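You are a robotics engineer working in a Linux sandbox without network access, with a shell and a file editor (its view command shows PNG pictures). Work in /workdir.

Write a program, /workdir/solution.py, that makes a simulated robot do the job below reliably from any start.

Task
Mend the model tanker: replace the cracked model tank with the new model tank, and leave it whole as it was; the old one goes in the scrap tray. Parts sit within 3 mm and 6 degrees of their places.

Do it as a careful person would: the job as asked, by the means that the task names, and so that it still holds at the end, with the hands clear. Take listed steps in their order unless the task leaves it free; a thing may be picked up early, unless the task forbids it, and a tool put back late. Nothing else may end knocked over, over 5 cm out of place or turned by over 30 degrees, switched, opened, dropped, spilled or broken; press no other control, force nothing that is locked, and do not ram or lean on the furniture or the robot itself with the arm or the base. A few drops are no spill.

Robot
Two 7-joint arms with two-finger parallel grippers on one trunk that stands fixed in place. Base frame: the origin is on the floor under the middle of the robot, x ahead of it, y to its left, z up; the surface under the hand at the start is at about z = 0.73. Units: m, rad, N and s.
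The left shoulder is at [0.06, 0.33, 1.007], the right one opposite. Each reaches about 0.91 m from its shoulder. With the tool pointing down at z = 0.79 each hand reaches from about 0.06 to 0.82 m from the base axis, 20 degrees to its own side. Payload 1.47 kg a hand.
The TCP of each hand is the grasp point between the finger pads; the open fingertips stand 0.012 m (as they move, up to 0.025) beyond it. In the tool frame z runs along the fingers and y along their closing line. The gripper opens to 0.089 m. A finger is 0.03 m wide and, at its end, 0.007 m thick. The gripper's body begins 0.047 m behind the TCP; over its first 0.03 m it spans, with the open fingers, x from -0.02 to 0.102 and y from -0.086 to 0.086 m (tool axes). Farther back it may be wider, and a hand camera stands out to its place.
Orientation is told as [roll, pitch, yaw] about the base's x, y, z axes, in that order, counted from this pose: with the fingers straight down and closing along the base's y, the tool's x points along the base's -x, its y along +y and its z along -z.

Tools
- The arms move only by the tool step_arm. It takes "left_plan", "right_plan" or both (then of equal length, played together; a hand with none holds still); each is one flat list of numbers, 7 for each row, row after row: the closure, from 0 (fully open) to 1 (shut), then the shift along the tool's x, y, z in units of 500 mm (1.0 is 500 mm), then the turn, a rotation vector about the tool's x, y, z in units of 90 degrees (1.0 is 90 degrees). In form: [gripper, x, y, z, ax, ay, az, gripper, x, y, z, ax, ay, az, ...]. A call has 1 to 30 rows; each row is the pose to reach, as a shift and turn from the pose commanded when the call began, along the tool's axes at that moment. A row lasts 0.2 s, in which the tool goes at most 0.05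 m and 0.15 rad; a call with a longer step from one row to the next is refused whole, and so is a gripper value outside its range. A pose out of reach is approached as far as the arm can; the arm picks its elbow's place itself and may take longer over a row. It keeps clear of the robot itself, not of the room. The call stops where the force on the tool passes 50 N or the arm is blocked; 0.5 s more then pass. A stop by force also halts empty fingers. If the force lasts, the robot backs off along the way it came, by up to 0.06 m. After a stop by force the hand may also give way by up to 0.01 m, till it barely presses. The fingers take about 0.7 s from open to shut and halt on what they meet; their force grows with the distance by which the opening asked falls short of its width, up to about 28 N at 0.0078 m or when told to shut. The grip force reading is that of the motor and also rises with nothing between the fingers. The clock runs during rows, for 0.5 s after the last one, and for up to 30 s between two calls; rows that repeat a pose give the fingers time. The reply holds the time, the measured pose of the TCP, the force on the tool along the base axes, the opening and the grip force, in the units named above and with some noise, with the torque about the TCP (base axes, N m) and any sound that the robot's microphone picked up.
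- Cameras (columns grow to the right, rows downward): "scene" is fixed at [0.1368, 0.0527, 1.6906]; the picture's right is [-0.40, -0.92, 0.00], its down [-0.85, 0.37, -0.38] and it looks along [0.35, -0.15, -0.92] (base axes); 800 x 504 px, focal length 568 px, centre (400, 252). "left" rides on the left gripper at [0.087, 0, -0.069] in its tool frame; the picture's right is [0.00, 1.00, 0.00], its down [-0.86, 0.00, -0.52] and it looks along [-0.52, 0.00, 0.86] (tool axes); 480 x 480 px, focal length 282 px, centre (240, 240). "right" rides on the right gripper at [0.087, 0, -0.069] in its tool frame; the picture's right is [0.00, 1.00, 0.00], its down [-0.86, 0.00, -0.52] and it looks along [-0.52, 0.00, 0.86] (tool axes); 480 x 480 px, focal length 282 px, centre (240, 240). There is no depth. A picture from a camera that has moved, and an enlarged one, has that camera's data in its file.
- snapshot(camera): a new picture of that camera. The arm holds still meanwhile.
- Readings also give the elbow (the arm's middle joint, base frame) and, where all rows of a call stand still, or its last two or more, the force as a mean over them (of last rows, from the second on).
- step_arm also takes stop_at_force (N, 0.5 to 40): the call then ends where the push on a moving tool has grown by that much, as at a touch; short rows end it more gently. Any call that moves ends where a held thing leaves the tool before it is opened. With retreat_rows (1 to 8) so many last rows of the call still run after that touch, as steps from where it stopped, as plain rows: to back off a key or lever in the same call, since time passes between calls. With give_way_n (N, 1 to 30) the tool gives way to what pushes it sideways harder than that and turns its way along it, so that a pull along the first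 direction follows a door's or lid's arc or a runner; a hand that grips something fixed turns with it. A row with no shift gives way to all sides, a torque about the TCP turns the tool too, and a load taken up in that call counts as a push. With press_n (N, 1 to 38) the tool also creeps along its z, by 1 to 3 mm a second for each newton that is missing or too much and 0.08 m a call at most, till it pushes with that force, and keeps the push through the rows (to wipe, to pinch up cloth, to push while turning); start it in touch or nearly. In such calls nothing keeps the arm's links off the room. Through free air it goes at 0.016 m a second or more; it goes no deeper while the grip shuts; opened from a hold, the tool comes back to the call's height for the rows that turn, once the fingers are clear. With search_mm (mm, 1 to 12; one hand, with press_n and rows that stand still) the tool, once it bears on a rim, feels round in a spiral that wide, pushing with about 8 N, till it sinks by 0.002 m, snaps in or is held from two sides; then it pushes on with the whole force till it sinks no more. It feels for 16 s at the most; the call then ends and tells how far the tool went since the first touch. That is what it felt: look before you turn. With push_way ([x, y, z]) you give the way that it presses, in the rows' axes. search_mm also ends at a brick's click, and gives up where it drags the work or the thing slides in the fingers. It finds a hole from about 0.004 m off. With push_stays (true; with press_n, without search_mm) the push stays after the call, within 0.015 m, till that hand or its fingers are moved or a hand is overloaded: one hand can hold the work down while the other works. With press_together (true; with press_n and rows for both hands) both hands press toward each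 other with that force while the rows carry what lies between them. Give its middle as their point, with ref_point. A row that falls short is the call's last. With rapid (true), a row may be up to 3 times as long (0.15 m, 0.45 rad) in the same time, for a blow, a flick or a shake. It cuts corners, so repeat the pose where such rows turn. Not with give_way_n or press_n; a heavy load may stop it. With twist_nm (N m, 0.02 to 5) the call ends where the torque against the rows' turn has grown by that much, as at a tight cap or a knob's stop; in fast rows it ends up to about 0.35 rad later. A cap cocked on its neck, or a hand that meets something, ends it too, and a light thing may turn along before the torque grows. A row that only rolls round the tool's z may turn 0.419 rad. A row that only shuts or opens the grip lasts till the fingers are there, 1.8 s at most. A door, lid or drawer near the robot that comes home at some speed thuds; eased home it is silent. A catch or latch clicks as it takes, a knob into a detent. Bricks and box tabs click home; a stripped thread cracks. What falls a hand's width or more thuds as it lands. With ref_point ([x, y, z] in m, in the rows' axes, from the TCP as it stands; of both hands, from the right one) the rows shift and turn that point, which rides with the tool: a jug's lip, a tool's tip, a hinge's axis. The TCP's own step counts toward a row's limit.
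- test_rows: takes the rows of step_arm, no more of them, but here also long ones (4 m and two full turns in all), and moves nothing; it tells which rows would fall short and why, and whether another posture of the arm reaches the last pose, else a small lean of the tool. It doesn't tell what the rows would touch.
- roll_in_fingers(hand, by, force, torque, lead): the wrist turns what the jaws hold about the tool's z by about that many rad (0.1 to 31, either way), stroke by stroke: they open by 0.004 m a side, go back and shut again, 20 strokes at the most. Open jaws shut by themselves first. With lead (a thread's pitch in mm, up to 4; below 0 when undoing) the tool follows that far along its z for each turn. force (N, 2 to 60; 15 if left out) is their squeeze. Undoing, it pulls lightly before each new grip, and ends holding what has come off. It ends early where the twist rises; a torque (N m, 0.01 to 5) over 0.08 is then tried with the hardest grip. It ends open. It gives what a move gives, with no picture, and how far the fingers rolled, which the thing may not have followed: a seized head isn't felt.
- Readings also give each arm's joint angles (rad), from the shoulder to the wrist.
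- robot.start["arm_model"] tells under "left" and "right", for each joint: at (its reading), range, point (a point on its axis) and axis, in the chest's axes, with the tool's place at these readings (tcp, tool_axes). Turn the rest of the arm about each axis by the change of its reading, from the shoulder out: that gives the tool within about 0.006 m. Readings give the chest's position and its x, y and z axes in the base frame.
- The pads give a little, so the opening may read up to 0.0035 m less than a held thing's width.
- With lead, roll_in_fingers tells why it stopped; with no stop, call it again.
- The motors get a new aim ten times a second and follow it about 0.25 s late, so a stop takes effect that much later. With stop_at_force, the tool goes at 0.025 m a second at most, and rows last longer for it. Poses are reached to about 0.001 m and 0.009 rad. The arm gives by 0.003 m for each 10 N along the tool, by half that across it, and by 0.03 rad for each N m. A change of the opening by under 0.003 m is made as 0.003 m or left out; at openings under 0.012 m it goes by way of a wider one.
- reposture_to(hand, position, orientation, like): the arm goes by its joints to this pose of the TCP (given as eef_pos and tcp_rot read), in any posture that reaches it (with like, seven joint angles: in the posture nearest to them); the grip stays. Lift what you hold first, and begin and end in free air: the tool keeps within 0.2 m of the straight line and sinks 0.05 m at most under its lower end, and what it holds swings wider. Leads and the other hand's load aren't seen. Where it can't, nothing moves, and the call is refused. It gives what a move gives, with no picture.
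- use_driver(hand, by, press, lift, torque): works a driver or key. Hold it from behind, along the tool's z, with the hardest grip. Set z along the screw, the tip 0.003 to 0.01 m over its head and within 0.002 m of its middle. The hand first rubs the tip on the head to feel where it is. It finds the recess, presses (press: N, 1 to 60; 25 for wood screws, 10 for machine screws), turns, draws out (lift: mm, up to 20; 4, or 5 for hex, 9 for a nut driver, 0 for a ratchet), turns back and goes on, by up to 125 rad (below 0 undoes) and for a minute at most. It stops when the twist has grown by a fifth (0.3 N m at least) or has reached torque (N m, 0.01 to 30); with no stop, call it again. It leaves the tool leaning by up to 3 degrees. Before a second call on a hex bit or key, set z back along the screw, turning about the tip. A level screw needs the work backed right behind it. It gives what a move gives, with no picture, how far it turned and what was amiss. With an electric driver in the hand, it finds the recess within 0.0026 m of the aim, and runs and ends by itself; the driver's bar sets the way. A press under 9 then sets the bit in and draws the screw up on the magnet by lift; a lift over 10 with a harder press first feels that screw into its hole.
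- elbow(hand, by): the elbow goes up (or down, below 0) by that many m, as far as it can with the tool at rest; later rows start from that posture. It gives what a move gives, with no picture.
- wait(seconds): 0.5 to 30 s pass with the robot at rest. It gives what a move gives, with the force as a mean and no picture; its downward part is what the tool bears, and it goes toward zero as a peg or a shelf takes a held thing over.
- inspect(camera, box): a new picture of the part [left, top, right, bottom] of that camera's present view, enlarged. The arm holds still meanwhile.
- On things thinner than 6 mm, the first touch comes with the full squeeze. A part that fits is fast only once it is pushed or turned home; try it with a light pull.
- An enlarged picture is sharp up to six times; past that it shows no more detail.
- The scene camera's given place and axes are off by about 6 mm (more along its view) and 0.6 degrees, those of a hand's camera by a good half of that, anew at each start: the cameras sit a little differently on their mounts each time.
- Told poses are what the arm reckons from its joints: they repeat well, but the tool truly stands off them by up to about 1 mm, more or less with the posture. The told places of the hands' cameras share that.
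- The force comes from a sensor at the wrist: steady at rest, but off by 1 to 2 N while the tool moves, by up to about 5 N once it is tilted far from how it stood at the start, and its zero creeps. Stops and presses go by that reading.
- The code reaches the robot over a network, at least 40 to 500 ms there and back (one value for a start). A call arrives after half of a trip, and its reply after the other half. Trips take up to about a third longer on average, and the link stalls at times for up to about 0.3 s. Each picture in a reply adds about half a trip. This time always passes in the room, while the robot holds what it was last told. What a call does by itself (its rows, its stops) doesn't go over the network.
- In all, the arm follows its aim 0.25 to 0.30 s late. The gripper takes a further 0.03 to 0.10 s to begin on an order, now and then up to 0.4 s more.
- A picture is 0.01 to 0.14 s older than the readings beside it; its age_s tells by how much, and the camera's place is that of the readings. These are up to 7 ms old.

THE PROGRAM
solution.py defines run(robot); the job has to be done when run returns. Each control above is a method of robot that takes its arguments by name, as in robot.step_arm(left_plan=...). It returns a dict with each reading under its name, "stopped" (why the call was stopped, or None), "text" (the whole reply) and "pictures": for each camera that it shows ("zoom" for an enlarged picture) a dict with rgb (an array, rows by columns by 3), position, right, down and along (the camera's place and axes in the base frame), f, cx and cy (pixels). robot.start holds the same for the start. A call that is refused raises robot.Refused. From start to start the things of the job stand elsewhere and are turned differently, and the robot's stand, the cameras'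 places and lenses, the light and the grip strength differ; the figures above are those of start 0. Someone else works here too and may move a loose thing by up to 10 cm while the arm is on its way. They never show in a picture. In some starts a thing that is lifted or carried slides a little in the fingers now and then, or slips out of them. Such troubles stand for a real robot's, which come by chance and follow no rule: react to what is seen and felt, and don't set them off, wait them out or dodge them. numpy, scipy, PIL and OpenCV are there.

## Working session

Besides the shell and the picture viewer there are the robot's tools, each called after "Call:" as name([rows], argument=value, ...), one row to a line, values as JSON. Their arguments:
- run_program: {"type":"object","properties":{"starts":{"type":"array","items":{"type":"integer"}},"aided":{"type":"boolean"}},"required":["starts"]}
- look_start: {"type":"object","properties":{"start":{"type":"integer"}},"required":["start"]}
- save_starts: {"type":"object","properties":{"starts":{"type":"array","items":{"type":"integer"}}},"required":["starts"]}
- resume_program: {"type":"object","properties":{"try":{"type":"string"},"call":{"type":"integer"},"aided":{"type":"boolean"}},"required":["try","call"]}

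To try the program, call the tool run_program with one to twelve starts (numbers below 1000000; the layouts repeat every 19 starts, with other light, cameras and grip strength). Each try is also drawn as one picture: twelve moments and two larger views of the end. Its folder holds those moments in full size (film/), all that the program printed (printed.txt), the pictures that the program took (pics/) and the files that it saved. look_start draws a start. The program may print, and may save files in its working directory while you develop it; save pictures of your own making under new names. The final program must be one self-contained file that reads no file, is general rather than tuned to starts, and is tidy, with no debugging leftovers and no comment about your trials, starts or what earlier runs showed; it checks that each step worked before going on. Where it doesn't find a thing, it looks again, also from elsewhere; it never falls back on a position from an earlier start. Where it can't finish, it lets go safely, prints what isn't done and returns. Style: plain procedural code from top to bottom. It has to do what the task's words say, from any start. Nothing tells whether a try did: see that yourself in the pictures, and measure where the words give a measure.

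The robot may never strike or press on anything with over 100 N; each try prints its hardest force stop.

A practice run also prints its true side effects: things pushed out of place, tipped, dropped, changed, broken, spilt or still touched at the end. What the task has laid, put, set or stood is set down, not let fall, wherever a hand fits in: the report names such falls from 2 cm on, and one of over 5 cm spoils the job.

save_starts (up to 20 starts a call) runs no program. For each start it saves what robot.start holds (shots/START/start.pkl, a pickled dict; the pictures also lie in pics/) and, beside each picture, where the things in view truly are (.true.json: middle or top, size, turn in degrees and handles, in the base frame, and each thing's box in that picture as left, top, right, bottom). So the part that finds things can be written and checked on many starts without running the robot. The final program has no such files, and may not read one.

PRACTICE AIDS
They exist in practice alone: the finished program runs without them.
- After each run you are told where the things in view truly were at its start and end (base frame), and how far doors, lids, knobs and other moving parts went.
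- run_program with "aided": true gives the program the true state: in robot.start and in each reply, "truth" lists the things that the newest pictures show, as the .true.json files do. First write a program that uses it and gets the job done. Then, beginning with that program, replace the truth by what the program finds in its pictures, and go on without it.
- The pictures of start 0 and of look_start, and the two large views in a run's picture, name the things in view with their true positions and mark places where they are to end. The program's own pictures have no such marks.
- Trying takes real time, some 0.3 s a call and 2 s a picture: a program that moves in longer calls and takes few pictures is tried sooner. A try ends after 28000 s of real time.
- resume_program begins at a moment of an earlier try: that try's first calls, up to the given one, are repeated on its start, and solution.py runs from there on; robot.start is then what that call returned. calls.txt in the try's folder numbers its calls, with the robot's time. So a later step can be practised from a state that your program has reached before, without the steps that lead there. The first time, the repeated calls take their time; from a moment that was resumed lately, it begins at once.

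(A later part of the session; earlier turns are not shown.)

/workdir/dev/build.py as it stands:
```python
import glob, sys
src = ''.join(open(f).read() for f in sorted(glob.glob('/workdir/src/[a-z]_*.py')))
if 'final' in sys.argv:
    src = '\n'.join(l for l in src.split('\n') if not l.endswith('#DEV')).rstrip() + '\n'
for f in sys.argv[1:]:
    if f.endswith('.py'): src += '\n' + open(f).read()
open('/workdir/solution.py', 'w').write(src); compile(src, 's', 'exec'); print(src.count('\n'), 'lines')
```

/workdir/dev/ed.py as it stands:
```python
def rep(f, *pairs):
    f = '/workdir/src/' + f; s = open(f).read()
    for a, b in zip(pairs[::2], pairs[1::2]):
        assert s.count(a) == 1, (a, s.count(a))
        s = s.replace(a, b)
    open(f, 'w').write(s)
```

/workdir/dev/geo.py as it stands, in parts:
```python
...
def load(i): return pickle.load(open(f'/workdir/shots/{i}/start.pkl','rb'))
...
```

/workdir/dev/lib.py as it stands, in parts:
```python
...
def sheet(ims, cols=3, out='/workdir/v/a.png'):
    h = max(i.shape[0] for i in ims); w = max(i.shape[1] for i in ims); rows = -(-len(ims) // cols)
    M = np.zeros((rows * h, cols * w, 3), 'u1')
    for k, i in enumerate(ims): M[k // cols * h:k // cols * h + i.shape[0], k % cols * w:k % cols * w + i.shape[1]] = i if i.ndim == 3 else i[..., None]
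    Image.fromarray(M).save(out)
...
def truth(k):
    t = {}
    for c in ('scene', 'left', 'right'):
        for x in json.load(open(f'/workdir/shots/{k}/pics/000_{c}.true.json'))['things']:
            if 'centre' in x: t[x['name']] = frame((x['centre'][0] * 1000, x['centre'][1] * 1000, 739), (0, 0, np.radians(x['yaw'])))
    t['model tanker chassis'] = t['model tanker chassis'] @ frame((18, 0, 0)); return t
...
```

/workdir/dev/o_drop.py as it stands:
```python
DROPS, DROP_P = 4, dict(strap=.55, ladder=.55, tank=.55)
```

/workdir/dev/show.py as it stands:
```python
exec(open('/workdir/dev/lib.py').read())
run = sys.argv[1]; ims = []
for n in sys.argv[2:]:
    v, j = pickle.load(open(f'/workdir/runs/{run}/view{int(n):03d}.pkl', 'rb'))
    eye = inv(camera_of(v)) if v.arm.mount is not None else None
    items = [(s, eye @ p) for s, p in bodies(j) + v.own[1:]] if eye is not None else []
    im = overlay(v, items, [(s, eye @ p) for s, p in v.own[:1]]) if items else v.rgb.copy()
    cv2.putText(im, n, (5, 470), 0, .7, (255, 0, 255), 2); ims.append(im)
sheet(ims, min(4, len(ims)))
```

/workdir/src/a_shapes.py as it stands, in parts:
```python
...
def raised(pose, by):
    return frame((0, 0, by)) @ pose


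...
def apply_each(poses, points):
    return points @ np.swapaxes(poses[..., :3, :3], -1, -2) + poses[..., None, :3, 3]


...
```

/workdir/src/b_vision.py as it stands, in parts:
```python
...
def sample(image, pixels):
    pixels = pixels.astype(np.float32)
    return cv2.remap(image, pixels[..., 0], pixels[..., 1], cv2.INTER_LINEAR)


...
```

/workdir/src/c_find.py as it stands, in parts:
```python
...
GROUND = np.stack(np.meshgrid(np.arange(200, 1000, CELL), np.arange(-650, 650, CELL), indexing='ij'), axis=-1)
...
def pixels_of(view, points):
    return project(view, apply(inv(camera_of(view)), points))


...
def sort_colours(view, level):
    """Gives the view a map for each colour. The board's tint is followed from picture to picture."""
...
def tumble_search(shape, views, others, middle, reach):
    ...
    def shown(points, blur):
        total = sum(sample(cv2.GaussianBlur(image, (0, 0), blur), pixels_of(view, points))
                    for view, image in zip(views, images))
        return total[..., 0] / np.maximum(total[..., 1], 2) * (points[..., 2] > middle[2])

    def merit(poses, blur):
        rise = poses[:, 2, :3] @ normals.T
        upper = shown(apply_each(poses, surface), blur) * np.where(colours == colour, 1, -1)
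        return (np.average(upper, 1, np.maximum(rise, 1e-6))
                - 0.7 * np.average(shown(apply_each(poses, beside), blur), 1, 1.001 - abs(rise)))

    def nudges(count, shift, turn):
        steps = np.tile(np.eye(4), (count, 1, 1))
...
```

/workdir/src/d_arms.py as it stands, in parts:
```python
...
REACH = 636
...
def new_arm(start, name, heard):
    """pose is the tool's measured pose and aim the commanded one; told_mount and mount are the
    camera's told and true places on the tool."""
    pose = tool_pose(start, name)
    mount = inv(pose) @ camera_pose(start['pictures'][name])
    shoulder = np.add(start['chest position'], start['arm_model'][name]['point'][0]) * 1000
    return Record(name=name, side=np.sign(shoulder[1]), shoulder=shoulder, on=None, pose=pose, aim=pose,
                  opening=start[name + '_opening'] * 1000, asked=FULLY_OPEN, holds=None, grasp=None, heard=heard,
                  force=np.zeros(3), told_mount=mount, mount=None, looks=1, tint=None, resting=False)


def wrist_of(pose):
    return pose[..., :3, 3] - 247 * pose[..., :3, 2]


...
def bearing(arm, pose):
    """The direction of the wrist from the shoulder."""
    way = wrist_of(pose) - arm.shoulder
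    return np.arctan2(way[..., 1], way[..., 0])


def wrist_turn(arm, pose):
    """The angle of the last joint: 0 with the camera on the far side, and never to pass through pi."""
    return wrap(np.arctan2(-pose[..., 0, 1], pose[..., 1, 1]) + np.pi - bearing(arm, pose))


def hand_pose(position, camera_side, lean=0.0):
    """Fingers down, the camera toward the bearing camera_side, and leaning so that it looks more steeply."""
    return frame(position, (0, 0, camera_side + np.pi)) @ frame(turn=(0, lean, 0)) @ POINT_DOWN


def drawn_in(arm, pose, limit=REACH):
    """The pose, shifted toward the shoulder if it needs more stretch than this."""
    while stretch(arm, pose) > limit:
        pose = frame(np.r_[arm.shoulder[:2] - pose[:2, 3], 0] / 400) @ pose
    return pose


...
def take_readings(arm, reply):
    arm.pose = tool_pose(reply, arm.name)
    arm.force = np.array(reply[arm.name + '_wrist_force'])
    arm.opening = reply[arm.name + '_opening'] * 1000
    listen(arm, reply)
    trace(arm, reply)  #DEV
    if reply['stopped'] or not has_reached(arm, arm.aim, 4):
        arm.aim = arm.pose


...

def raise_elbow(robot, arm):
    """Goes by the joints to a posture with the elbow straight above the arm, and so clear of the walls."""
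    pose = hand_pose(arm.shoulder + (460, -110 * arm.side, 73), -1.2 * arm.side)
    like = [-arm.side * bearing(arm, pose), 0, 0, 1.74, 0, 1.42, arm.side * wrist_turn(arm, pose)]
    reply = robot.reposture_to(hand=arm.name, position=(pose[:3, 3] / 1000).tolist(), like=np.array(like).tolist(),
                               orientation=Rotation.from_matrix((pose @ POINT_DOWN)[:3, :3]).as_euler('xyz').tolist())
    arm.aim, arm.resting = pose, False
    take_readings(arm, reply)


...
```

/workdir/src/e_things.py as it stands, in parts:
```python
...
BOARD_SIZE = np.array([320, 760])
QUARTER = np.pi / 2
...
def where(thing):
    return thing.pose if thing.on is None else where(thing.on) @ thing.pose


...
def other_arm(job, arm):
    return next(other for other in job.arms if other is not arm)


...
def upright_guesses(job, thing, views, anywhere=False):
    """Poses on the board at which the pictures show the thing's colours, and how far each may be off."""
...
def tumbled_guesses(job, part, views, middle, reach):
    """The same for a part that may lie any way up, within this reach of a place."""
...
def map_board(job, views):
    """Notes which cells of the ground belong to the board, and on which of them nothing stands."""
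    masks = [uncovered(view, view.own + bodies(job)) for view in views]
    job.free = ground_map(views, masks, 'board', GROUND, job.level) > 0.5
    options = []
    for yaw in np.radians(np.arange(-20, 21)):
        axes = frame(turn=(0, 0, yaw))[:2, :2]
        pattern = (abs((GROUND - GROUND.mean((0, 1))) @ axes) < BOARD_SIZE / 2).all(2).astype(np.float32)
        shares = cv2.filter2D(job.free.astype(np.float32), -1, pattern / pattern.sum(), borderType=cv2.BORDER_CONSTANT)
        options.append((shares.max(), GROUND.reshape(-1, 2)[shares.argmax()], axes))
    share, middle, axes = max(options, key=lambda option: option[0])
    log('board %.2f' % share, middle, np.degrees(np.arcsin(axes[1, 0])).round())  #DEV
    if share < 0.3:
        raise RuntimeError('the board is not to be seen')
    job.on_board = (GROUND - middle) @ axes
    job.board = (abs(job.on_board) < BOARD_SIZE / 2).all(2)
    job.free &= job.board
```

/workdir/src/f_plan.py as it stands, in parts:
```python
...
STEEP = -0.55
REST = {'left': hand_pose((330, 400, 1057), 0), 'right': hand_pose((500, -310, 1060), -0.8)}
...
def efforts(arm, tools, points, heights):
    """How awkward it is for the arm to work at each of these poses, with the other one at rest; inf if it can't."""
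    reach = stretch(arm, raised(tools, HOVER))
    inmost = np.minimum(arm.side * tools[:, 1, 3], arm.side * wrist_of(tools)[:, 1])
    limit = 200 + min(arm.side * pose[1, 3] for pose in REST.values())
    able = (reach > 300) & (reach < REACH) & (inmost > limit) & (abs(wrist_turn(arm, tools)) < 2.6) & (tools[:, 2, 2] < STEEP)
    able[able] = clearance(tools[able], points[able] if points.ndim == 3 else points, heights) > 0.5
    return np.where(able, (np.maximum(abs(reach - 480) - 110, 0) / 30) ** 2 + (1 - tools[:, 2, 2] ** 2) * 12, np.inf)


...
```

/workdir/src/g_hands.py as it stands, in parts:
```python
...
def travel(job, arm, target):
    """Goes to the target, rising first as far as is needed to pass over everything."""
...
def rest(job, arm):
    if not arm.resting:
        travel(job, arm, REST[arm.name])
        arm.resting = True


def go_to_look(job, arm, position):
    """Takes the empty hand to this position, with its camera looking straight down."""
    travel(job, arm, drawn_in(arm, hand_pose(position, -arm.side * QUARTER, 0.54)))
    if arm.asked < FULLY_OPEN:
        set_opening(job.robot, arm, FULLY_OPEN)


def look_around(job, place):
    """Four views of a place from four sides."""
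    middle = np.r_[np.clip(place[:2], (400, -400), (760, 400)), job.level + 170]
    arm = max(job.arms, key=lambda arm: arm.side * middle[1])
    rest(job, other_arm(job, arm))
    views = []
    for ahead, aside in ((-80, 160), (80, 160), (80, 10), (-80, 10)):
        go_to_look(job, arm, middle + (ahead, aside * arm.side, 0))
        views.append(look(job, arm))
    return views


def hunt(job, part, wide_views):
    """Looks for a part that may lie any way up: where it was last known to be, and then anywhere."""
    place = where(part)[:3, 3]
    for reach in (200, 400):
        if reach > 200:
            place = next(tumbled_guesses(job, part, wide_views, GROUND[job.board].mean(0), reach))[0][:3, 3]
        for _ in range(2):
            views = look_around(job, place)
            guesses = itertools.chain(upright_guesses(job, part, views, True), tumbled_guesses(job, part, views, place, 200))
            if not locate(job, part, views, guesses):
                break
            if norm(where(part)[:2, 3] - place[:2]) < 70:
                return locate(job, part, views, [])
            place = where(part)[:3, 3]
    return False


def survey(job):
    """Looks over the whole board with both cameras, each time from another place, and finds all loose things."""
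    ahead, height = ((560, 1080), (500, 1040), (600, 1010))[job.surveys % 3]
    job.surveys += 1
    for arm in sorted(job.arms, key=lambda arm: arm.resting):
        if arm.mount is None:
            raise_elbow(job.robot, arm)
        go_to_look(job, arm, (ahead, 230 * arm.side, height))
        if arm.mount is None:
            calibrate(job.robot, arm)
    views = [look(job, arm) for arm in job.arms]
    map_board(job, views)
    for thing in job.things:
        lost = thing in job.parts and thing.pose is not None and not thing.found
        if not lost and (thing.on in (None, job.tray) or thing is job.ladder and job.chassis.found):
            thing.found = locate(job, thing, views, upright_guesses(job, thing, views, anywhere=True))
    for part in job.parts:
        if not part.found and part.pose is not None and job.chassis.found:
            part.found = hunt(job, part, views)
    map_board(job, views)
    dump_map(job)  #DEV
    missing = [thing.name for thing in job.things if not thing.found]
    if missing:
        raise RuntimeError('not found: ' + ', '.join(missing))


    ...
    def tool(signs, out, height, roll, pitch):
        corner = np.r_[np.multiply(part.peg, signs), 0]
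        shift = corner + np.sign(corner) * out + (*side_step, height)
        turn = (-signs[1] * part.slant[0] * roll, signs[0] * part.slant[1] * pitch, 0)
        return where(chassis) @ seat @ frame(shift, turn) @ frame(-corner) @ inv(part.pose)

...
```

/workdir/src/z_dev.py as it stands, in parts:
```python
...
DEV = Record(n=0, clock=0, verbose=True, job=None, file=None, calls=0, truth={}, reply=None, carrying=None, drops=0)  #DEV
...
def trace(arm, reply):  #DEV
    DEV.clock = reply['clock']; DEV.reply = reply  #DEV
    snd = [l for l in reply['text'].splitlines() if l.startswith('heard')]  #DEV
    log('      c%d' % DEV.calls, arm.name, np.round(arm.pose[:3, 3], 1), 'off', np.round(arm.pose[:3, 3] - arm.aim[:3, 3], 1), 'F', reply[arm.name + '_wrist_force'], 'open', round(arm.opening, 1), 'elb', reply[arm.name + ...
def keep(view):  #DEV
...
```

```bash
cd /workdir; cp -r src src_bak2; python - <<'P'
exec(open('dev/ed.py').read())
rep('d_arms.py',
'''def raise_elbow(robot, arm):
    """Goes by the joints to a posture with the elbow straight above the arm, and so clear of the walls."""
    pose = hand_pose(arm.shoulder + (460, -110 * arm.side, 73), -1.2 * arm.side)
''','''def go_by_joints(robot, arm, pose):
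    """Goes to a posture with the elbow straight above the arm, and so clear of the walls."""
''',
'''    arm.aim, arm.resting = pose, False
    take_readings''','''    arm.aim = pose
    take_readings''',
'''    arm.opening = reply[arm.name + '_opening'] * 1000
    listen''','''    arm.opening = reply[arm.name + '_opening'] * 1000
    arm.twist = reply[arm.name + '_joint angles'][2]
    listen''',
'''    camera's told and true places on the tool."""''','''    camera's told and true places on the tool; twist is the angle of the upper arm about itself."""''',
'''looks=1, tint=None, resting=False)''','''looks=1, tint=None, resting=False,
                  twist=0, outmost=np.inf)''')
rep('g_hands.py',
'''        travel(job, arm, REST[arm.name])
        arm.resting = True
''','''        if arm.aim[2, 3] < job.level + 195:
            travel(job, arm, drawn_in(arm, raised(arm.aim, job.level + 200 - arm.aim[2, 3])))
        go_by_joints(job.robot, arm, REST[arm.name])
        arm.resting = True
''',
'''def go_to_look(job, arm, position):
    """Takes the empty hand to this position, with its camera looking straight down."""
    travel(job, arm, drawn_in(arm, hand_pose(position, -arm.side * QUARTER, 0.54)))
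''','''def take_turn(job, arm):
    """Clears the way for an empty hand, and straightens its arm if that has become twisted."""
    rest(job, other_arm(job, arm))
    if abs(arm.twist) > 0.5:
        rest(job, arm)


def go_to_look(job, arm, pose):
    travel(job, arm, drawn_in(arm, pose))
''',
'''    middle = np.r_[np.clip(place[:2], (400, -400), (760, 400)), job.level + 170]
    arm = max(job.arms, key=lambda arm: arm.side * middle[1])
    rest(job, other_arm(job, arm))
    views = []
    for ahead, aside in ((-80, 160), (80, 160), (80, 10), (-80, 10)):
        go_to_look(job, arm, middle + (ahead, aside * arm.side, 0))
''','''    board = GROUND[job.board]
    middle = np.r_[board[norm(board - place[:2], axis=1).argmin()], job.level + 180]
    arm = max(job.arms, key=lambda arm: arm.side * middle[1])
    take_turn(job, arm)
    views = []
    for turn in (-2.35, -0.8, 0.8, 2.35):
        go_to_look(job, arm, hand_pose(middle, bearing(arm, hand_pose(middle, 0)) + turn))
''',
'''    for arm in sorted(job.arms, key=lambda arm: arm.resting):
        if arm.mount is None:
            raise_elbow(job.robot, arm)
        go_to_look(job, arm, (ahead, 230 * arm.side, height))
''','''    for arm in sorted(job.arms, key=lambda arm: arm.resting):
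        rest(job, arm)
        go_to_look(job, arm, hand_pose((ahead, 230 * arm.side, height), -arm.side * QUARTER, 0.54))
''',
'''        rest(job, other_arm(job, arm))
        believed = where(part)''','''        take_turn(job, arm)
        believed = where(part)''')
rep('e_things.py', '''    job.free &= job.board
''','''    job.free &= job.board
    for arm in job.arms:
        arm.outmost = arm.side * middle[1] + BOARD_SIZE[1] / 2 + 40
''')
rep('f_plan.py', '''    inmost = np.minimum(arm.side * tools[:, 1, 3], arm.side * wrist_of(tools)[:, 1])
    limit = 200 + min(arm.side * pose[1, 3] for pose in REST.values())
    able = (reach > 300) & (reach < REACH) & (inmost > limit) & (abs(wrist_turn(arm, tools)) < 2.6) & (tools[:, 2, 2] < STEEP)
''','''    hand, wrist = arm.side * tools[:, 1, 3], arm.side * wrist_of(tools)[:, 1]
    inmost = 200 + min(arm.side * pose[1, 3] for pose in REST.values())
    able = ((reach > 300) & (reach < REACH) & (np.minimum(hand, wrist) > inmost) & (wrist < arm.outmost)
            & (abs(wrist_turn(arm, tools)) < 2.6) & (tools[:, 2, 2] < STEEP))
''')
rep('z_dev.py', """reply[arm.name + '_elbow'][1], snd""", """reply[arm.name + '_elbow'][1], 'q3 %.2f' % arm.twist, snd""")
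P
python - <<'P'
import pickle
s=pickle.load(open('/workdir/shots/0/start.pkl','rb')); print([k for k in s])
P
cat > dev/t9.py <<'P'
exec(open('/workdir/dev/lib.py').read())
DEV.file = sys.stdout
def loadv(run, ns):
    out = []
    for n in ns:
        v, j = pickle.load(open(f'/workdir/runs/{run}/view{n:03d}.pkl', 'rb')); v.rgb = v.rgb.astype('f4'); sort_colours(v, j.level); out.append(v)
    return out, j
P
grep -n -E "view|locate|merits|judge" runs/021_start1/log.txt | sed -n '/view 28/,/view 32/p' | cut -c1-200
```

```text
['stopped', 'text', 'clock', 'left_eef_pos', 'left_tcp_rot', 'left_wrist_force', 'left_ft_torque', 'left_opening', 'left_grip_force', 'left_joint angles', 'left_elbow', 'right_eef_pos', 'right_tcp_rot', 'right_wrist_force', 'right_ft_torque', 'right_opening', 'right_grip_force', 'right_joint angles', 'right_elbow', 'chest position', 'chest axes', 'pictures', 'arm_model']
248: 239.6 view 28 c122
250: 242.1 view 29 c124
252: 244.6 view 30 c126
254: 246.2 view 31 c128
255: 246.2    judge cracked tank 0.12 0.14 at [ 574.1 -294.9  851.1  110.7    0.3] moved [ 0.76 -0.6   2.41  0.25  0.27 -0.12]
256: 246.2    judge cracked tank 0.32 0.71 at [ 591.9 -263.9  741.3  130.     0. ] moved [ 1.68 -1.33  1.27  0.01  0.   -0.02]
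257: 246.2    judge cracked tank 0.26 0.63 at [ 601.4 -274.3  739.7  130.4    0. ] moved [ 4.56 -0.4  -0.38  0.   -0.    0.38]
258: 246.2    judge cracked tank 0.19 0.62 at [ 574.4 -242.6  740.3  130.3    0. ] moved [ 3.61 -0.96  0.29  0.01  0.    0.32]
259: 246.2    judge cracked tank 0.17 0.47 at [ 548.  -233.   740.2  149.9    0. ] moved [10.9   5.15  0.15 -0.    0.02 -0.15]
260: 246.2    merits [0.73 0.7  0.69 0.68 0.68 0.68 0.67 0.65 0.65 0.65]
261: 246.2    judge cracked tank 0.13 0.54 at [ 630.3 -271.6  703.5  132.6   90. ] moved [ 0.04  0.33  0.37 -1.13 -0.04 -2.63]
262: 246.2    judge cracked tank 0.25 0.50 at [ 628.4 -286.5  718.1   89.9   92.7] moved [-0.5   1.35  2.25 -2.29  2.89 -3.53]
263: 246.2    judge cracked tank 0.16 0.57 at [ 632.8 -315.4  713.5  127.8   93.5] moved [-0.6  -0.38  0.35 -0.69 -2.82  1.07]
264: 246.2    judge cracked tank 0.14 0.54 at [ 622.  -272.2  718.4 -170.3   91.7] moved [ 0.03  0.16  0.53 -0.12 -1.06  1.82]
265: 246.2    judge cracked tank 0.22 0.54 at [ 603.  -328.9  725.9   95.    84.4] moved [-0.8  -1.12 -3.37  1.05 -5.47  1.69]
266: 246.2    judge cracked tank 0.18 0.50 at [ 620.6 -275.4  715.4   76.4   95.3] moved [-0.62 -0.08  1.31 -1.14  4.72 -3.16]
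267: 246.2 locate cracked tank 0.04 [ 574.1 -294.9  851.1  110.7    0.3] ERR [-11.  -26.8  88.8] yaw -19.3 tilt 0
268: 246.2    merits [0.42 0.41 0.4  0.39 0.39 0.39 0.38 0.38 0.38 0.38]
273: 265.2 view 32 c132
```

```bash
cd /workdir; python - <<'P'
exec(open('dev/ed.py').read())
rep('c_find.py',
'''        total = sum(sample(cv2.GaussianBlur(image, (0, 0), blur), pixels_of(view, points))
                    for view, image in zip(views, images))
        return total[..., 0] / np.maximum(total[..., 1], 2) * (points[..., 2] > middle[2])

    def merit(poses, blur):
        rise = poses[:, 2, :3] @ normals.T
        upper = shown(apply_each(poses, surface), blur) * np.where(colours == colour, 1, -1)
        return (np.average(upper, 1, np.maximum(rise, 1e-6))
                - 0.7 * np.average(shown(apply_each(poses, beside), blur), 1, 1.001 - abs(rise)))
''','''        total = sum(sample(cv2.GaussianBlur(image, (0, 0), blur), pixels_of(view, points))
                    for view, image in zip(views, images))
        return total[..., 0] / np.maximum(total[..., 1], 2)

    def merit(poses, blur):
        rise, points = poses[:, 2, :3] @ normals.T, apply_each(poses, surface)
        upper = (shown(points, blur) - 0.45) * np.where(colours == colour, 1, -1)
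        sunk = np.maximum(middle[2] - points[..., 2].min(1), 0)
        return (4 * np.mean(upper * np.maximum(rise, 0), 1) - sunk / 30
                - 0.7 * np.average(shown(apply_each(poses, beside), blur), 1, 1.001 - abs(rise)))
''')
rep('g_hands.py',
'''            guesses = itertools.chain(upright_guesses(job, part, views, True), tumbled_guesses(job, part, views, place, 200))
''','''            guesses = itertools.chain([(where(job.chassis) @ part.seat, (2, 2, 2, 0.02, 0.02, 0.02))][:part.home is job.chassis],
                                      upright_guesses(job, part, views, True), tumbled_guesses(job, part, views, place, 200))
''')
P
python dev/build.py dev/o_drop.py
```

```text
1587 lines
```

Call:
run_program(starts=[1,2,3], aided=true)

```text
start 1: the program ran to its end; ended at 871 s after 328 calls; force stops 0; side effects: none; picture: runs/022_start1/film.png
truly, at the start (base frame, m): model tanker chassis middle [0.66, -0.056, 0.79], turned -91.0 degrees; new model tank middle [0.652, 0.235, 0.765], turned -124.0 degrees; tanker ladder middle [0.66, -0.074, 0.842], turned -91.0 degrees; model tank strap middle [0.66, -0.038, 0.814], turned -91.0 degrees; model tank strap middle [0.659, -0.11, 0.814], turned -91.0 degrees; cracked model tank middle [0.66, -0.074, 0.81], turned -91.0 degrees; scrap tin top [0.562, -0.328, 0.743], turned -91.0 degrees; scrap tray middle [0.562, -0.328, 0.751], turned -91.0 degrees; tanker project board middle [0.575, -0.068, 0.739], turned -91.0 degrees
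truly, at the end (base frame, m): model tanker chassis middle [0.66, -0.057, 0.79], turned -91.0 degrees; new model tank middle [0.652, 0.235, 0.765], turned -124.0 degrees; tanker ladder middle [0.512, -0.074, 0.744], turned -91.0 degrees; model tank strap middle [0.65, 0.125, 0.769], turned -96.0 degrees; model tank strap middle [0.511, 0.071, 0.769], turned -91.0 degrees; cracked model tank middle [0.659, -0.075, 0.81], turned -91.0 degrees; scrap tin top [0.562, -0.328, 0.743], turned -91.0 degrees; scrap tray middle [0.562, -0.328, 0.751], turned -91.0 degrees; tanker project board middle [0.575, -0.068, 0.739], turned -91.0 degrees
Trouble: the front strap slipped out of the fingers
Trouble: not found: front strap
Trouble: not found: front strap
Trouble: not found: front strap
Trouble: not found: front strap
Trouble: not found: front strap
Trouble: not found: front strap
Trouble: not found: front strap
Trouble: not found: front strap
Trouble: not found: front strap
Trouble: not found: front strap
Trouble: not found: front strap
Not in place: cracked tank, new tank, front strap, rear strap, ladder

start 2: the program ran to its end; ended at 719 s after 282 calls; force stops 0; side effects: none; picture: runs/022_start2/film.png
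truly, at the start (base frame, m): model tanker chassis middle [0.593, 0.032, 0.79], turned -91.0 degrees; new model tank middle [0.586, 0.315, 0.765], turned 75.0 degrees; tanker ladder middle [0.593, 0.014, 0.842], turned -91.0 degrees; model tank strap middle [0.594, 0.05, 0.814], turned -91.0 degrees; model tank strap middle [0.592, -0.022, 0.814], turned -91.0 degrees; cracked model tank middle [0.593, 0.014, 0.81], turned -91.0 degrees; scrap tin top [0.505, -0.23, 0.743], turned -91.0 degrees; scrap tray middle [0.505, -0.23, 0.751], turned -91.0 degrees; tanker project board middle [0.519, 0.03, 0.739], turned -91.0 degrees
truly, at the end (base frame, m): model tanker chassis middle [0.593, 0.031, 0.79], turned -91.0 degrees; new model tank middle [0.592, 0.013, 0.81], turned 89.0 degrees; tanker ladder middle [0.515, 0.043, 0.744], turned -88.0 degrees; model tank strap middle [0.593, 0.049, 0.814], turned -92.0 degrees; model tank strap middle [0.591, -0.023, 0.814], turned -92.0 degrees; cracked model tank middle [0.503, -0.229, 0.769], turned 88.0 degrees; scrap tin top [0.505, -0.23, 0.743], turned -91.0 degrees; scrap tray middle [0.505, -0.23, 0.751], turned -91.0 degrees
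Trouble: the ladder slipped out of the fingers
Trouble: the rear strap slipped out of the fingers
Trouble: no hand can move the ladder
Trouble: no hand can move the ladder
Trouble: no hand can move the ladder
Trouble: no hand can move the ladder
Trouble: no hand can move the ladder
Trouble: no hand can move the ladder
Trouble: no hand can move the ladder
Trouble: no hand can move the ladder
Trouble: no hand can move the ladder
Trouble: no hand can move the ladder
Not in place: ladder

start 3: the program ran to its end; ended at 909 s after 317 calls; force stops 0; side effects: none; picture: runs/022_start3/film.png
truly, at the start (base frame, m): model tanker chassis middle [0.458, 0.048, 0.79], turned -100.0 degrees; new model tank middle [0.6, 0.156, 0.765], turned 47.0 degrees; tanker ladder middle [0.455, 0.031, 0.842], turned -100.0 degrees; model tank strap middle [0.461, 0.066, 0.814], turned -100.0 degrees; model tank strap middle [0.449, -0.005, 0.814], turned -100.0 degrees; cracked model tank middle [0.455, 0.031, 0.81], turned -100.0 degrees; scrap tin top [0.588, -0.032, 0.743], turned 97.0 degrees; tanker project board middle [0.51, 0.068, 0.739], turned -97.0 degrees; scrap tray middle [0.588, -0.032, 0.751], turned 97.0 degrees
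truly, at the end (base frame, m): model tanker chassis middle [0.458, 0.048, 0.79], turned -100.0 degrees; new model tank middle [0.6, 0.156, 0.765], turned 47.0 degrees; tanker ladder middle [0.478, -0.115, 0.744], turned -158.0 degrees; model tank strap middle [0.461, 0.066, 0.814], turned -100.0 degrees; model tank strap middle [0.248, -0.066, 0.737], turned -171.0 degrees; cracked model tank middle [0.455, 0.03, 0.81], turned -100.0 degrees; scrap tin top [0.588, -0.032, 0.743], turned 97.0 degrees; scrap tray middle [0.588, -0.032, 0.751], turned 97.0 degrees
Trouble: the ladder slipped out of the fingers
Trouble: the rear strap slipped out of the fingers
Trouble: not found: rear strap
Trouble: not found: rear strap
Trouble: not found: rear strap
Trouble: not found: rear strap
Trouble: not found: rear strap
Trouble: not found: rear strap
Trouble: not found: rear strap
Trouble: not found: rear strap
Trouble: not found: rear strap
Trouble: not found: rear strap
Not in place: cracked tank, new tank, front strap, rear strap, ladder
```

```bash
cd /workdir; dev/sum.sh 022 | cut -c1-700; for k in 1 2 3; do grep -c blocked runs/022_start$k/log.txt; done; sed -n '/TROUBLE the front strap slipped/,/not found/p' runs/022_start1/log.txt | grep -E "view|judge|locate|merits" | cut -c1-170 | head -50
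```

```text
== 022_start1

 18.1 ladder False R.0 R.0 st-1.2 pk 
 52.0 rear strap False R.0 <pop> p4.5:-0.3 p9:-0.2 R.0 st-0.4 pk 
 83.6 front strap False R.2 <pop> p4.5:0.0 p9:0.0 R.1 !! the front strap slipped out of the fingers {front s0.01} {front s0.01} !! not found: front strap {front s0.00} {front s0.00} !! not found: front strap {front s0.00} {front s0.00} !! not found: front strap {front s0.01} {front s0.01} !! not found: front strap {front s0.01} {front s0.00} !! not found: front strap {front s0.01} {front s0.00} !! not found: front strap {front s0.01} {front s0.00} !! not found: front strap {front s0.00} {front s0.19} !! not found: front strap {front s0.01} {front s0.00} !! not found: front strap {front s0.01} {front s0.01} !! not found: front strap {front s0.00} {front s0.01} !! not found: front strap END GA
== 022_start2

 21.1 ladder False L.0 L.0 !! the ladder slipped out of the fingers 
 103.5 rear strap False R.0 <pop> p4.5:-0.1 p9:-0.2 R.0 !! the rear strap slipped out of the fingers 
 186.5 rear strap False R.0 p4.5:-0.2 p9:-0.1 R.0 HOLD[1.7, -0.0, 1.0, 0.0, -3.2, 0.0] st0.1 pk 
 235.9 front strap False L.0 <pop> p4.5:-0.1 p9:0.1 L.0 st-0.6 pk 
 276.4 cracked tank True R.0 R.0 st-1.3 {scrap s0.47} OK 0.6 1.3 -1.6 
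 319.2 new tank True L.0 L.0 d0.9 OK 0.5 0.0 -1.1 
 369.4 front strap True R.0 R.0 d1.4 <snap> P15.0 OK 0.4 0.2 0.9 
 450.5 rear strap True R.0 R.0 d0.4 <snap> P27.8 OK 0.2 0.6 0.1 
 526.5 ladder True !! no hand can move the ladder 
 543.6 ladder True !! no hand can move the ladder 
 564.6 ladder True !! no hand can move the ladder 
 585.9 ladder True !! no hand can move the ladder 
 606.6 ladder True !! no hand can move the ladder 
 627.0 ladder True !! no hand can move the ladder 
 647.8 ladder True !! no hand can move the ladder 
 667.8 ladder True !! no hand can move the ladder 
 688.1 ladder True !! no hand can move the ladder 
 709.1 ladder True !! no hand can move the ladder END GAVE UP
== 022_start3

 19.5 ladder False R.0 HOLD[0.2, -0.1, -2.1, -0.0, -0.6, -0.0] R.0 !! the ladder slipped out of the fingers 
 89.5 rear strap False R.0 <pop> p4.5:-0.3 p9:-0.1 R.0 !! the rear strap slipped out of the fingers {rear s0.04} {rear s0.11} !! not found: rear strap {chassis s0.49} {rear s0.03} {rear s0.00} !! not found: rear strap {rear s0.04} {rear s0.00} !! not found: rear strap {rear s0.04} {rear s0.07} !! not found: rear strap {rear s0.03} {rear s0.00} !! not found: rear strap {rear s0.03} {rear s0.09} !! not found: rear strap {chassis s0.49} {rear s0.04} {rear s0.11} !! not found: rear strap {rear s0.03} {rear s0.00} !! not found: rear strap {rear s0.03} {rear s0.09} !! not found: rear strap {rear s0.05} {rear s0.11} !! not found: rear strap END GAVE UP
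0
0
0
 125.6 view 14 c66
 125.6 view 15 c67
 125.6    judge chassis 0.57 0.86 at [659.8 -74.7 740.3 -91.5   0.1] moved [ 0.59  0.16  0.71  0.01  0.07 -0.05]
 125.6    judge chassis 0.57 0.86 at [659.7 -74.7 740.3 -91.3   0.1] moved [ 0.71 -0.34  0.67  0.01  0.07 -1.28]
 125.6    judge chassis 0.40 0.75 at [650.8 -74.9 740.6 -96.4   0. ] moved [-0.25  6.84  1.04  0.02  0.01  3.62]
 125.6    judge chassis 0.31 0.70 at [673.9 -75.5 740.1 -83.8   0. ] moved [ 1.12 -2.32  0.49  0.01  0.01 -3.79]
 125.6 locate chassis 0.53 [659.8 -74.7 740.3 -91.5   0.1] ERR [0.2 0.2 1.7] yaw -0.5 tilt 0
 125.6    judge scrap tray 0.97 0.89 at [ 561.3 -326.3  740.1   89.4    0. ] moved [ 0.05  0.58  0.35 -0.01 -0.    0.  ]
 125.6 locate scrap tray 0.91 [ 561.3 -326.3  740.1   89.4    0. ] ERR [-0.7  1.7  1.1] yaw 0.4 tilt 0
 125.6    judge new tank 0.98 0.97 at [ 651.   233.7  739.4 -123.8    0. ] moved [ 0.11 -0.26 -0.32 -0.   -0.    0.1 ]
 125.6 locate new tank 0.96 [ 651.   233.7  739.4 -123.8    0. ] ERR [-1.  -1.3  1.1] yaw 0.2 tilt 0
 125.6    judge rear strap 0.64 0.79 at [511.9  71.  740.8 -91.1   0. ] moved [ 0.12  0.37  1.04  0.01  0.   -0.08]
 125.6    judge rear strap 0.65 0.80 at [512.   71.1 741.1 -93.1   0. ] moved [-1.07 -0.14  1.29  0.01 -0.    1.93]
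 125.6    judge rear strap 0.56 0.72 at [ 652.5  127.9  740.  -100.2    0. ] moved [ 1.25  4.77  0.26 -0.    0.   -0.21]
 125.6    judge rear strap 0.31 0.63 at [ 740.7  178.6  740.  -174.8    0. ] moved [-4.71 -0.16  0.24  0.   -0.01  0.23]
 125.6    judge rear strap 0.36 -0.01 at [631.5  77.9 738.7 -95.    0. ] moved [ 8.08  0.25 -1.06 -0.    0.01  0.02]
 125.6 locate rear strap 0.58 [512.   71.1 741.1 -93.1   0. ] ERR [0.9 0.1 1.8] yaw -2.1 tilt 0
 125.6    judge ladder 0.89 0.90 at [511.9 -74.  740.8 -91.4   0. ] moved [-0.07 -0.47  0.99 -0.    0.01  0.1 ]
 125.6 locate ladder 0.84 [511.9 -74.  740.8 -91.4   0. ] ERR [-0.1  0.   1.7] yaw -0.4 tilt 0
 135.2 view 16 c70
 138.5 view 17 c72
 141.9 view 18 c74
 145.2 view 19 c76
 145.2    judge front strap 0.13 0.01 at [511.3 162.5 829.  -91.2   1. ] moved [ 3.88 -0.24  2.59  0.05  1.04  0.11]
 145.2    judge front strap 0.31 -0.07 at [660.3 -38.7 784.8 -91.5   0.3] moved [-0.05 -0.39 -0.53  0.25  0.01 -0.05]
 145.2    judge front strap 0.18 0.46 at [ 731.4   63.5  740.  -134.8    0. ] moved [-6.25 -1.5   0.22 -0.   -0.    0.24]
 145.2    judge front strap 0.21 0.24 at [ 718.3   69.9  739.7 -130.1    0. ] moved [-4.47 -0.77 -0.09  0.   -0.   -0.06]
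 145.2    judge front strap 0.12 0.12 at [710.4 189.6 739.6 -78.8   0. ] moved [ 0.08 -1.67 -0.12 -0.   -0.    1.18]
 145.2    judge front strap 0.28 0.15 at [ 719.4  138.7  739.8 -134.1    0. ] moved [-0.05 -0.97 -0.01  0.01 -0.    0.93]
 145.2    merits [0.17 0.16 0.15 0.15 0.14 0.13 0.12 0.12 0.11 0.1 ]
 145.2    judge front strap 0.27 0.27 at [ 702.4  177.2  740.5 -169.7   13. ] moved [-0.91 -2.12  1.44 -0.78 -2.06 -2.05]
 145.2    judge front strap 0.29 0.36 at [ 709.6  175.1  739.6 -167.6    6.6] moved [-0.93  0.44  0.92 -2.68 -2.17 -0.65]
 145.2    judge front strap 0.28 0.24 at [ 693.2  176.2  745.1 -167.6   11.6] moved [ 0.33 -1.8  -0.08 -0.79  1.07 -0.22]
 145.2    judge front strap 0.23 0.21 at [ 688.1  175.7  750.4 -172.2    9.8] moved [ 0.14 -1.14 -0.59  1.14  1.02 -0.08]
 145.2    judge front strap 0.32 0.33 at [ 713.9  180.7  738.  -167.7    3.4] moved [-0.39  0.25  0.84 -1.01 -1.54 -0.85]
 145.2    judge front strap 0.19 0.33 at [ 698.   174.2  752.2 -171.7    3.1] moved [-0.48 -0.55  1.32  0.77 -1.67 -1.28]
 145.2 locate front strap 0.01 [511.3 162.5 829.  -91.2   1. ] ERR [ 0.3 91.  89.7] yaw -0.2 tilt 0
 145.2    merits [0.22 0.2  0.19 0.19 0.18 0.17 0.17 0.16 0.16 0.16]
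 164.0 view 20 c79
 167.4 view 21 c81
 170.8 view 22 c83
 174.1 view 23 c85
 174.1    judge front strap 0.15 0.01 at [511.5 165.6 825.2 -91.2   0.2] moved [ 0.77 -0.11 -1.21  0.07  0.23  0.09]
 174.1    judge front strap 0.18 0.06 at [658.9 -40.2 785.9 -91.    0.9] moved [ 1.47 -1.78  0.53  0.47  0.67  0.44]
 174.1    judge front strap 0.44 0.47 at [649.6 123.6 740.6 -95.8   0. ] moved [-1.86  1.34  0.86 -0.01  0.01  4.19]
 174.1    judge front strap 0.15 0.29 at [626.8 125.8 739.9 -95.8   0. ] moved [ 0.34 -1.22  0.12 -0.    0.   -0.76]
 174.1    judge front strap 0.24 0.34 at [665.1 121.  739.2 -98.5   0. ] moved [ 1.47 -2.65 -0.57 -0.01 -0.    1.5 ]
 174.1    judge front strap 0.40 0.73 at [ 543.7 -265.7  739.4   -5.4    0. ] moved [ 3.61  0.62 -0.32 -0.    0.   -0.44]
 174.1    merits [0.27 0.24 0.22 0.21 0.2  0.2  0.19 0.18 0.18 0.17]
 174.1    judge front strap 0.23 0.45 at [ 825.4  -50.7  806.  -172.    91.9] moved [-1.52  0.84 -0.89 -0.31 -4.34 -0.3 ]
```

```bash
cd /workdir; grep -B3 -A3 DROP runs/022_start1/log.txt | cut -c1-200; grep -A1 -B1 "c6[0-3] " runs/022_start1/truth.txt | cut -c1-200;  python dev/show.py 022_start1 14 15 16 17 18 19 20 21
```

```text
 103.0 view 13 c58
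 103.0 hold front strap [0.81] [ 0.17  0.03 -0.2   0.02 -0.75  0.02]
 103.0 plan front strap 7.7 right tilt 0.18 0.20 w 62 c 0 cam 1.0 to [512.  166.  739.6 -91.4   0. ] None stretch [600, 564]
 103.0 DROP front strap
 108.9       c60 right [511.6 163.7 876. ] off [-0.3  0.4 26.8] F [-0.1, -0.1, 0.1] open 0.0 elb -0.185 q3 0.14  the held thing left the tool
 108.9 TROUBLE the front strap slipped out of the fingers
 112.2       c61 right [512.3 163.2 936. ] off [ 0.5 -0.5  0. ] F [-0.2, 0.0, 0.5] open 0.0 elb -0.1918 q3 0.14  
 101.3 c57 ed model tank [[659, -75, 810, -91, 0]] el tank strap [[660, -38, 874, -91, 0], [511, 71, 769, -91, 0]] anker chassis [[660, -57, 790, -91, 0]] ew model tank [[652, 235, 765, -124, 0]] scra
 103.0 c60 ed model tank [[659, -75, 810, -91, 0]] el tank strap [[650, 125, 769, -96, 180], [511, 71, 769, -91, 0]] anker chassis [[660, -57, 790, -91, 0]] ew model tank [[652, 235, 765, -124, 0]] ta
 112.2 c62 ed model tank [[659, -75, 810, -91, 0]] el tank strap [[650, 125, 769, -96, 180], [511, 71, 769, -91, 0]] anker chassis [[660, -57, 790, -91, 0]] ew model tank [[652, 235, 765, -124, 0]] sc
 131.9 c69 ed model tank [[659, -75, 810, -91, 0]] el tank strap [[650, 125, 769, -96, 180], [511, 71, 769, -91, 0]] anker chassis [[660, -57, 790, -91, 0]] ew model tank [[652, 235, 765, -124, 0]] sc
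```

View /workdir/v/a.png

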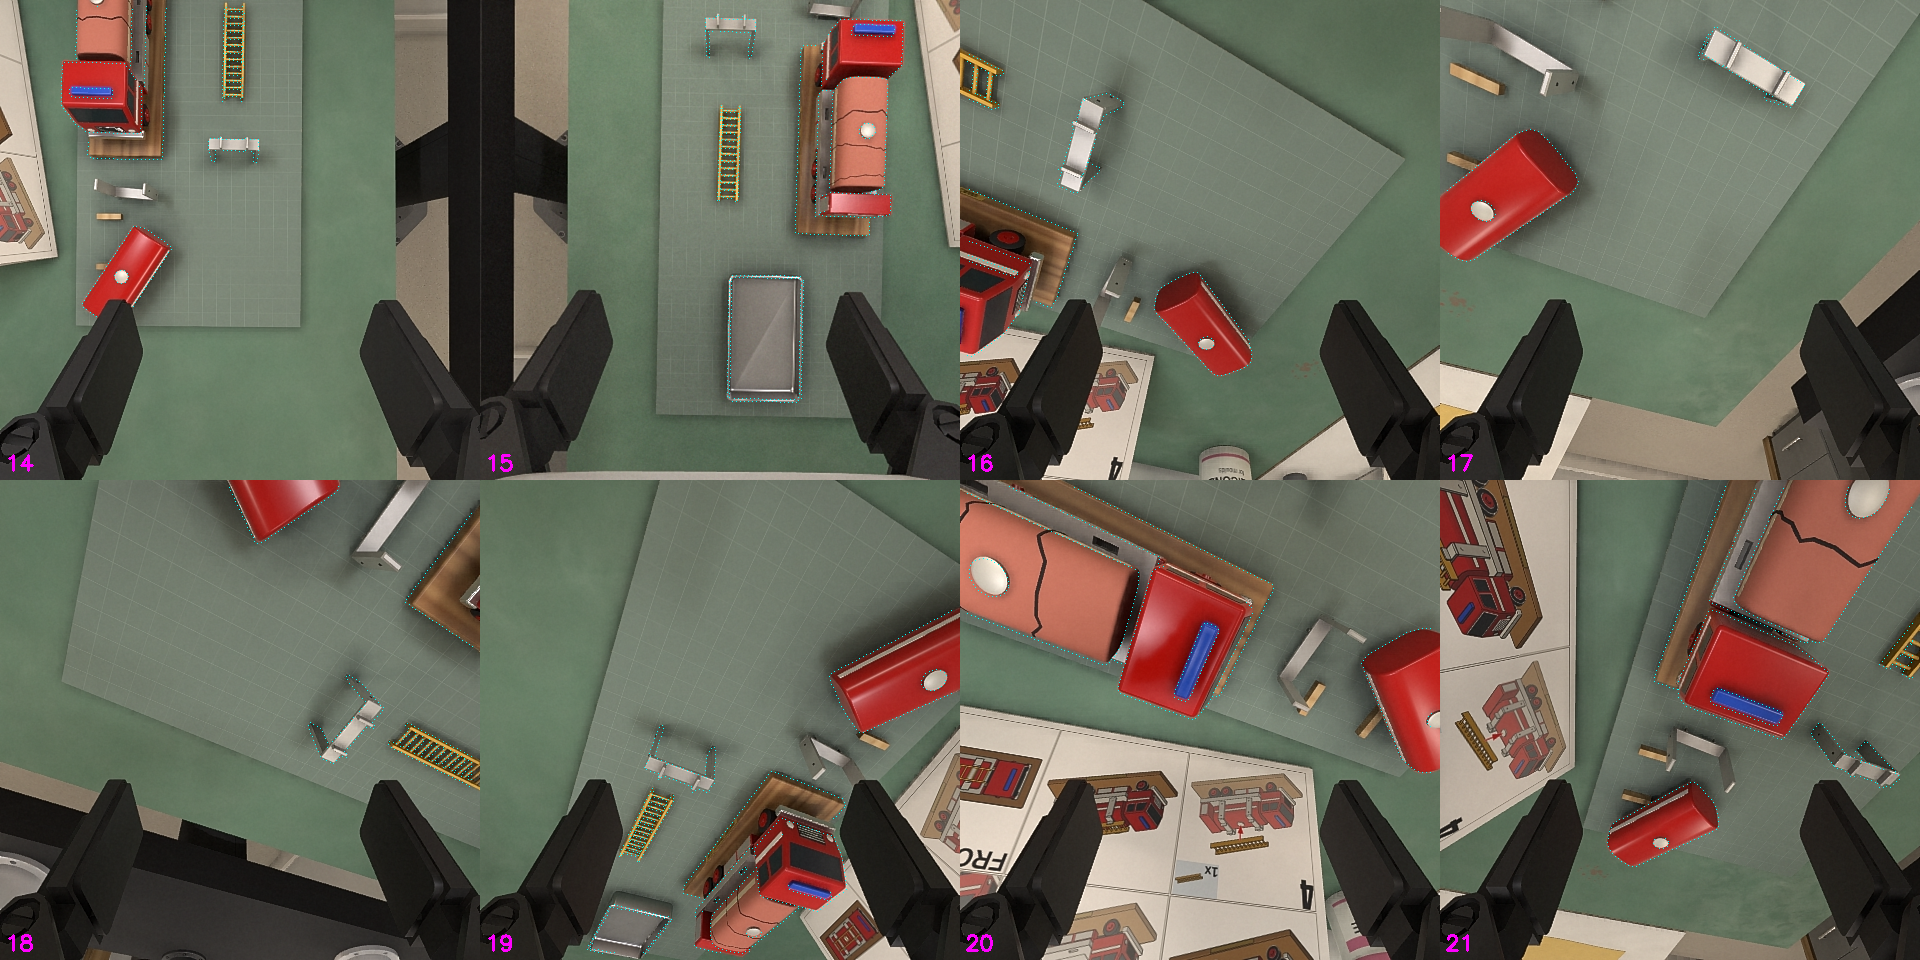

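```bash
cd /workdir; grep -B5 -A1 "TROUBLE.*slip" runs/018_start7/log.txt | cut -c1-200; cat runs/018_start7/printed.txt | head; python - <<'P'
import re
last=None
for l in open('/workdir/runs/018_start7/truth.txt'):
    m=re.search(r'strap (\[\[.*?\]\])',l)
    if m and m.group(1)!=last: last=m.group(1); print(l.split()[:2],last)
P
```

```text
  74.6 plan rear strap 6.5 right tilt 0.00 cam 1.0 to [ 560.  -170.   738.6   -1.2    0. ] None stretch [605, 458]
  80.7       c40 right [ 559.5 -169.7  848. ] off [0.  0.2 0.2] F [0.0, -0.1, 0.3] open 62.1 elb -0.255  
  80.7 view 10 c41
  80.7 hold rear strap [0.5] [ 4.48  0.05 13.04  0.01 -0.25  0.02]
  83.2       c42 right [ 559.2 -169.7  846.8] off [ 4.1  0.2 67. ] F [-0.1, -0.2, 0.1] open 0.0 elb -0.2541  stopped in row 1 (right hand): the held thing left the tool
  83.2 TROUBLE the rear strap slipped out of the fingers
  87.6       c43 right [ 499.7 -229.8 1040.6] off [-0.3  0.2  0.6] F [0.3, 0.9, -2.0] open 0.0 elb -0.3549  
--
 261.2       c123 right [559.  164.3 845.7] off [ 1.4 -0.7 -1.3] F [0.5, 0.1, -0.5] open 62.3 elb -0.1559  
 261.2 view 32 c124
 261.2 hold front strap [0.89] [-0.52 -0.04  0.14  0.03 -0.01 -0.01]
 261.2 plan front strap 0.5 right tilt 0.20 cam -1.0 to [670.  -36.  782.4 -91.5   0.1] chassis stretch [592, 591]
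 265.4       c125 right [639.5  19.5 899.4] off [-30.5  57.4   9.6] F [0.6, 0.8, -0.8] open 0.0 elb -0.236  stopped in row 8 (right hand): the held thing left the tool
 265.4 TROUBLE the front strap slipped out of the fingers
 268.1       c126 right [ 498.9 -229.7 1040. ] off [-1.1  0.3  0. ] F [1.0, 1.1, -1.5] open 0.0 elb -0.328  
Trouble: the rear strap slipped out of the fingers
Trouble: not found: rear strap
Trouble: not found: rear strap
Trouble: the front strap slipped out of the fingers
Trouble: not found: front strap, rear strap
Trouble: not found: front strap, rear strap
Trouble: not found: rear strap
Trouble: not found: front strap, rear strap
Not in place: front strap, rear strap, ladder
['0.0', 'c1'] [[671, -35, 814, -91, 0], [669, -107, 814, -91, 0]]
['68.4', 'c35'] [[671, -35, 814, -91, 0], [669, -107, 818, -91, 0]]
['70.0', 'c36'] [[671, -35, 814, -91, 0], [669, -107, 823, -91, 0]]
['72.7', 'c38'] [[671, -35, 814, -91, 0], [670, -107, 873, -91, 0]]
['74.6', 'c40'] [[671, -35, 814, -91, 0], [582, -217, 776, 17, 76]]
['80.7', 'c41'] [[671, -35, 814, -91, 0], [623, -213, 746, -170, 90]]
['127.6', 'c61'] [[671, -35, 814, -91, 0], [623, -213, 746, -169, 90]]
['129.3', 'c62'] [[671, -34, 815, -92, 2], [623, -213, 746, -171, 90]]
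['131.2', 'c63'] [[671, -34, 819, -92, 1], [623, -213, 746, -171, 90]]
['133.9', 'c65'] [[670, -34, 870, -92, 1], [623, -213, 746, -171, 90]]
['135.8', 'c66'] [[671, -34, 871, -92, 1], [623, -213, 746, -171, 90]]
['135.8', 'c67'] [[560, 166, 823, -136, 1], [623, -213, 746, -171, 90]]
['140.7', 'c68'] [[559, 166, 822, -136, 1], [623, -213, 746, -171, 90]]
['140.7', 'c69'] [[560, 167, 774, -136, 1], [623, -213, 746, -171, 90]]
['145.6', 'c70'] [[560, 167, 769, -136, 1], [623, -213, 746, -143, 90]]
['147.7', 'c71'] [[559, 166, 769, -136, 0], [623, -213, 746, -169, 90]]
['165.4', 'c79'] [[559, 166, 769, -136, 0], [623, -213, 746, -170, 90]]
['167.4', 'c80'] [[559, 166, 769, -136, 0], [623, -213, 746, -169, 90]]
['185.5', 'c87'] [[559, 166, 769, -136, 0], [623, -213, 746, 178, 90]]
['187.9', 'c88'] [[559, 166, 769, -136, 0], [623, -213, 746, -176, 90]]
['194.0', 'c92'] [[559, 166, 769, -136, 0], [623, -213, 746, -175, 90]]
['205.8', 'c98'] [[559, 166, 769, -136, 0], [623, -213, 746, -174, 90]]
['207.6', 'c99'] [[559, 166, 769, -136, 0], [623, -213, 746, 177, 90]]
['230.4', 'c110'] [[559, 166, 769, -136, 0], [623, -213, 746, 100, 90]]
['232.3', 'c111'] [[559, 166, 769, -136, 0], [623, -213, 746, 25, 90]]
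['234.1', 'c112'] [[559, 166, 769, -136, 0], [623, -213, 746, 177, 90]]
['255.1', 'c121'] [[561, 165, 769, -137, 0], [623, -213, 746, 178, 90]]
['257.1', 'c122'] [[561, 165, 778, -137, 0], [623, -213, 746, 176, 90]]
['259.3', 'c123'] [[561, 165, 829, -137, 0], [623, -213, 746, 176, 90]]
['261.2', 'c125'] [[542, 71, 752, 105, 78], [623, -213, 746, 176, 90]]
```

```bash
cd /workdir; cat > /tmp/a.py <<'P'
exec(open('/workdir/dev/t9.py').read())
vs, j = loadv('022_start1', [16,17,18,20,21,22,23]); vs2, j2 = loadv('022_start3', [22])
ims=[]
for v in vs+vs2:
    ims.append((np.dstack([v.colours['silver'], v.colours['tin'], v.colours['tin']*0+v.colours['board']*.35])*255).astype('u1'))
sheet(ims,4)
P
python /tmp/a.py
```

```text
(no output)
```

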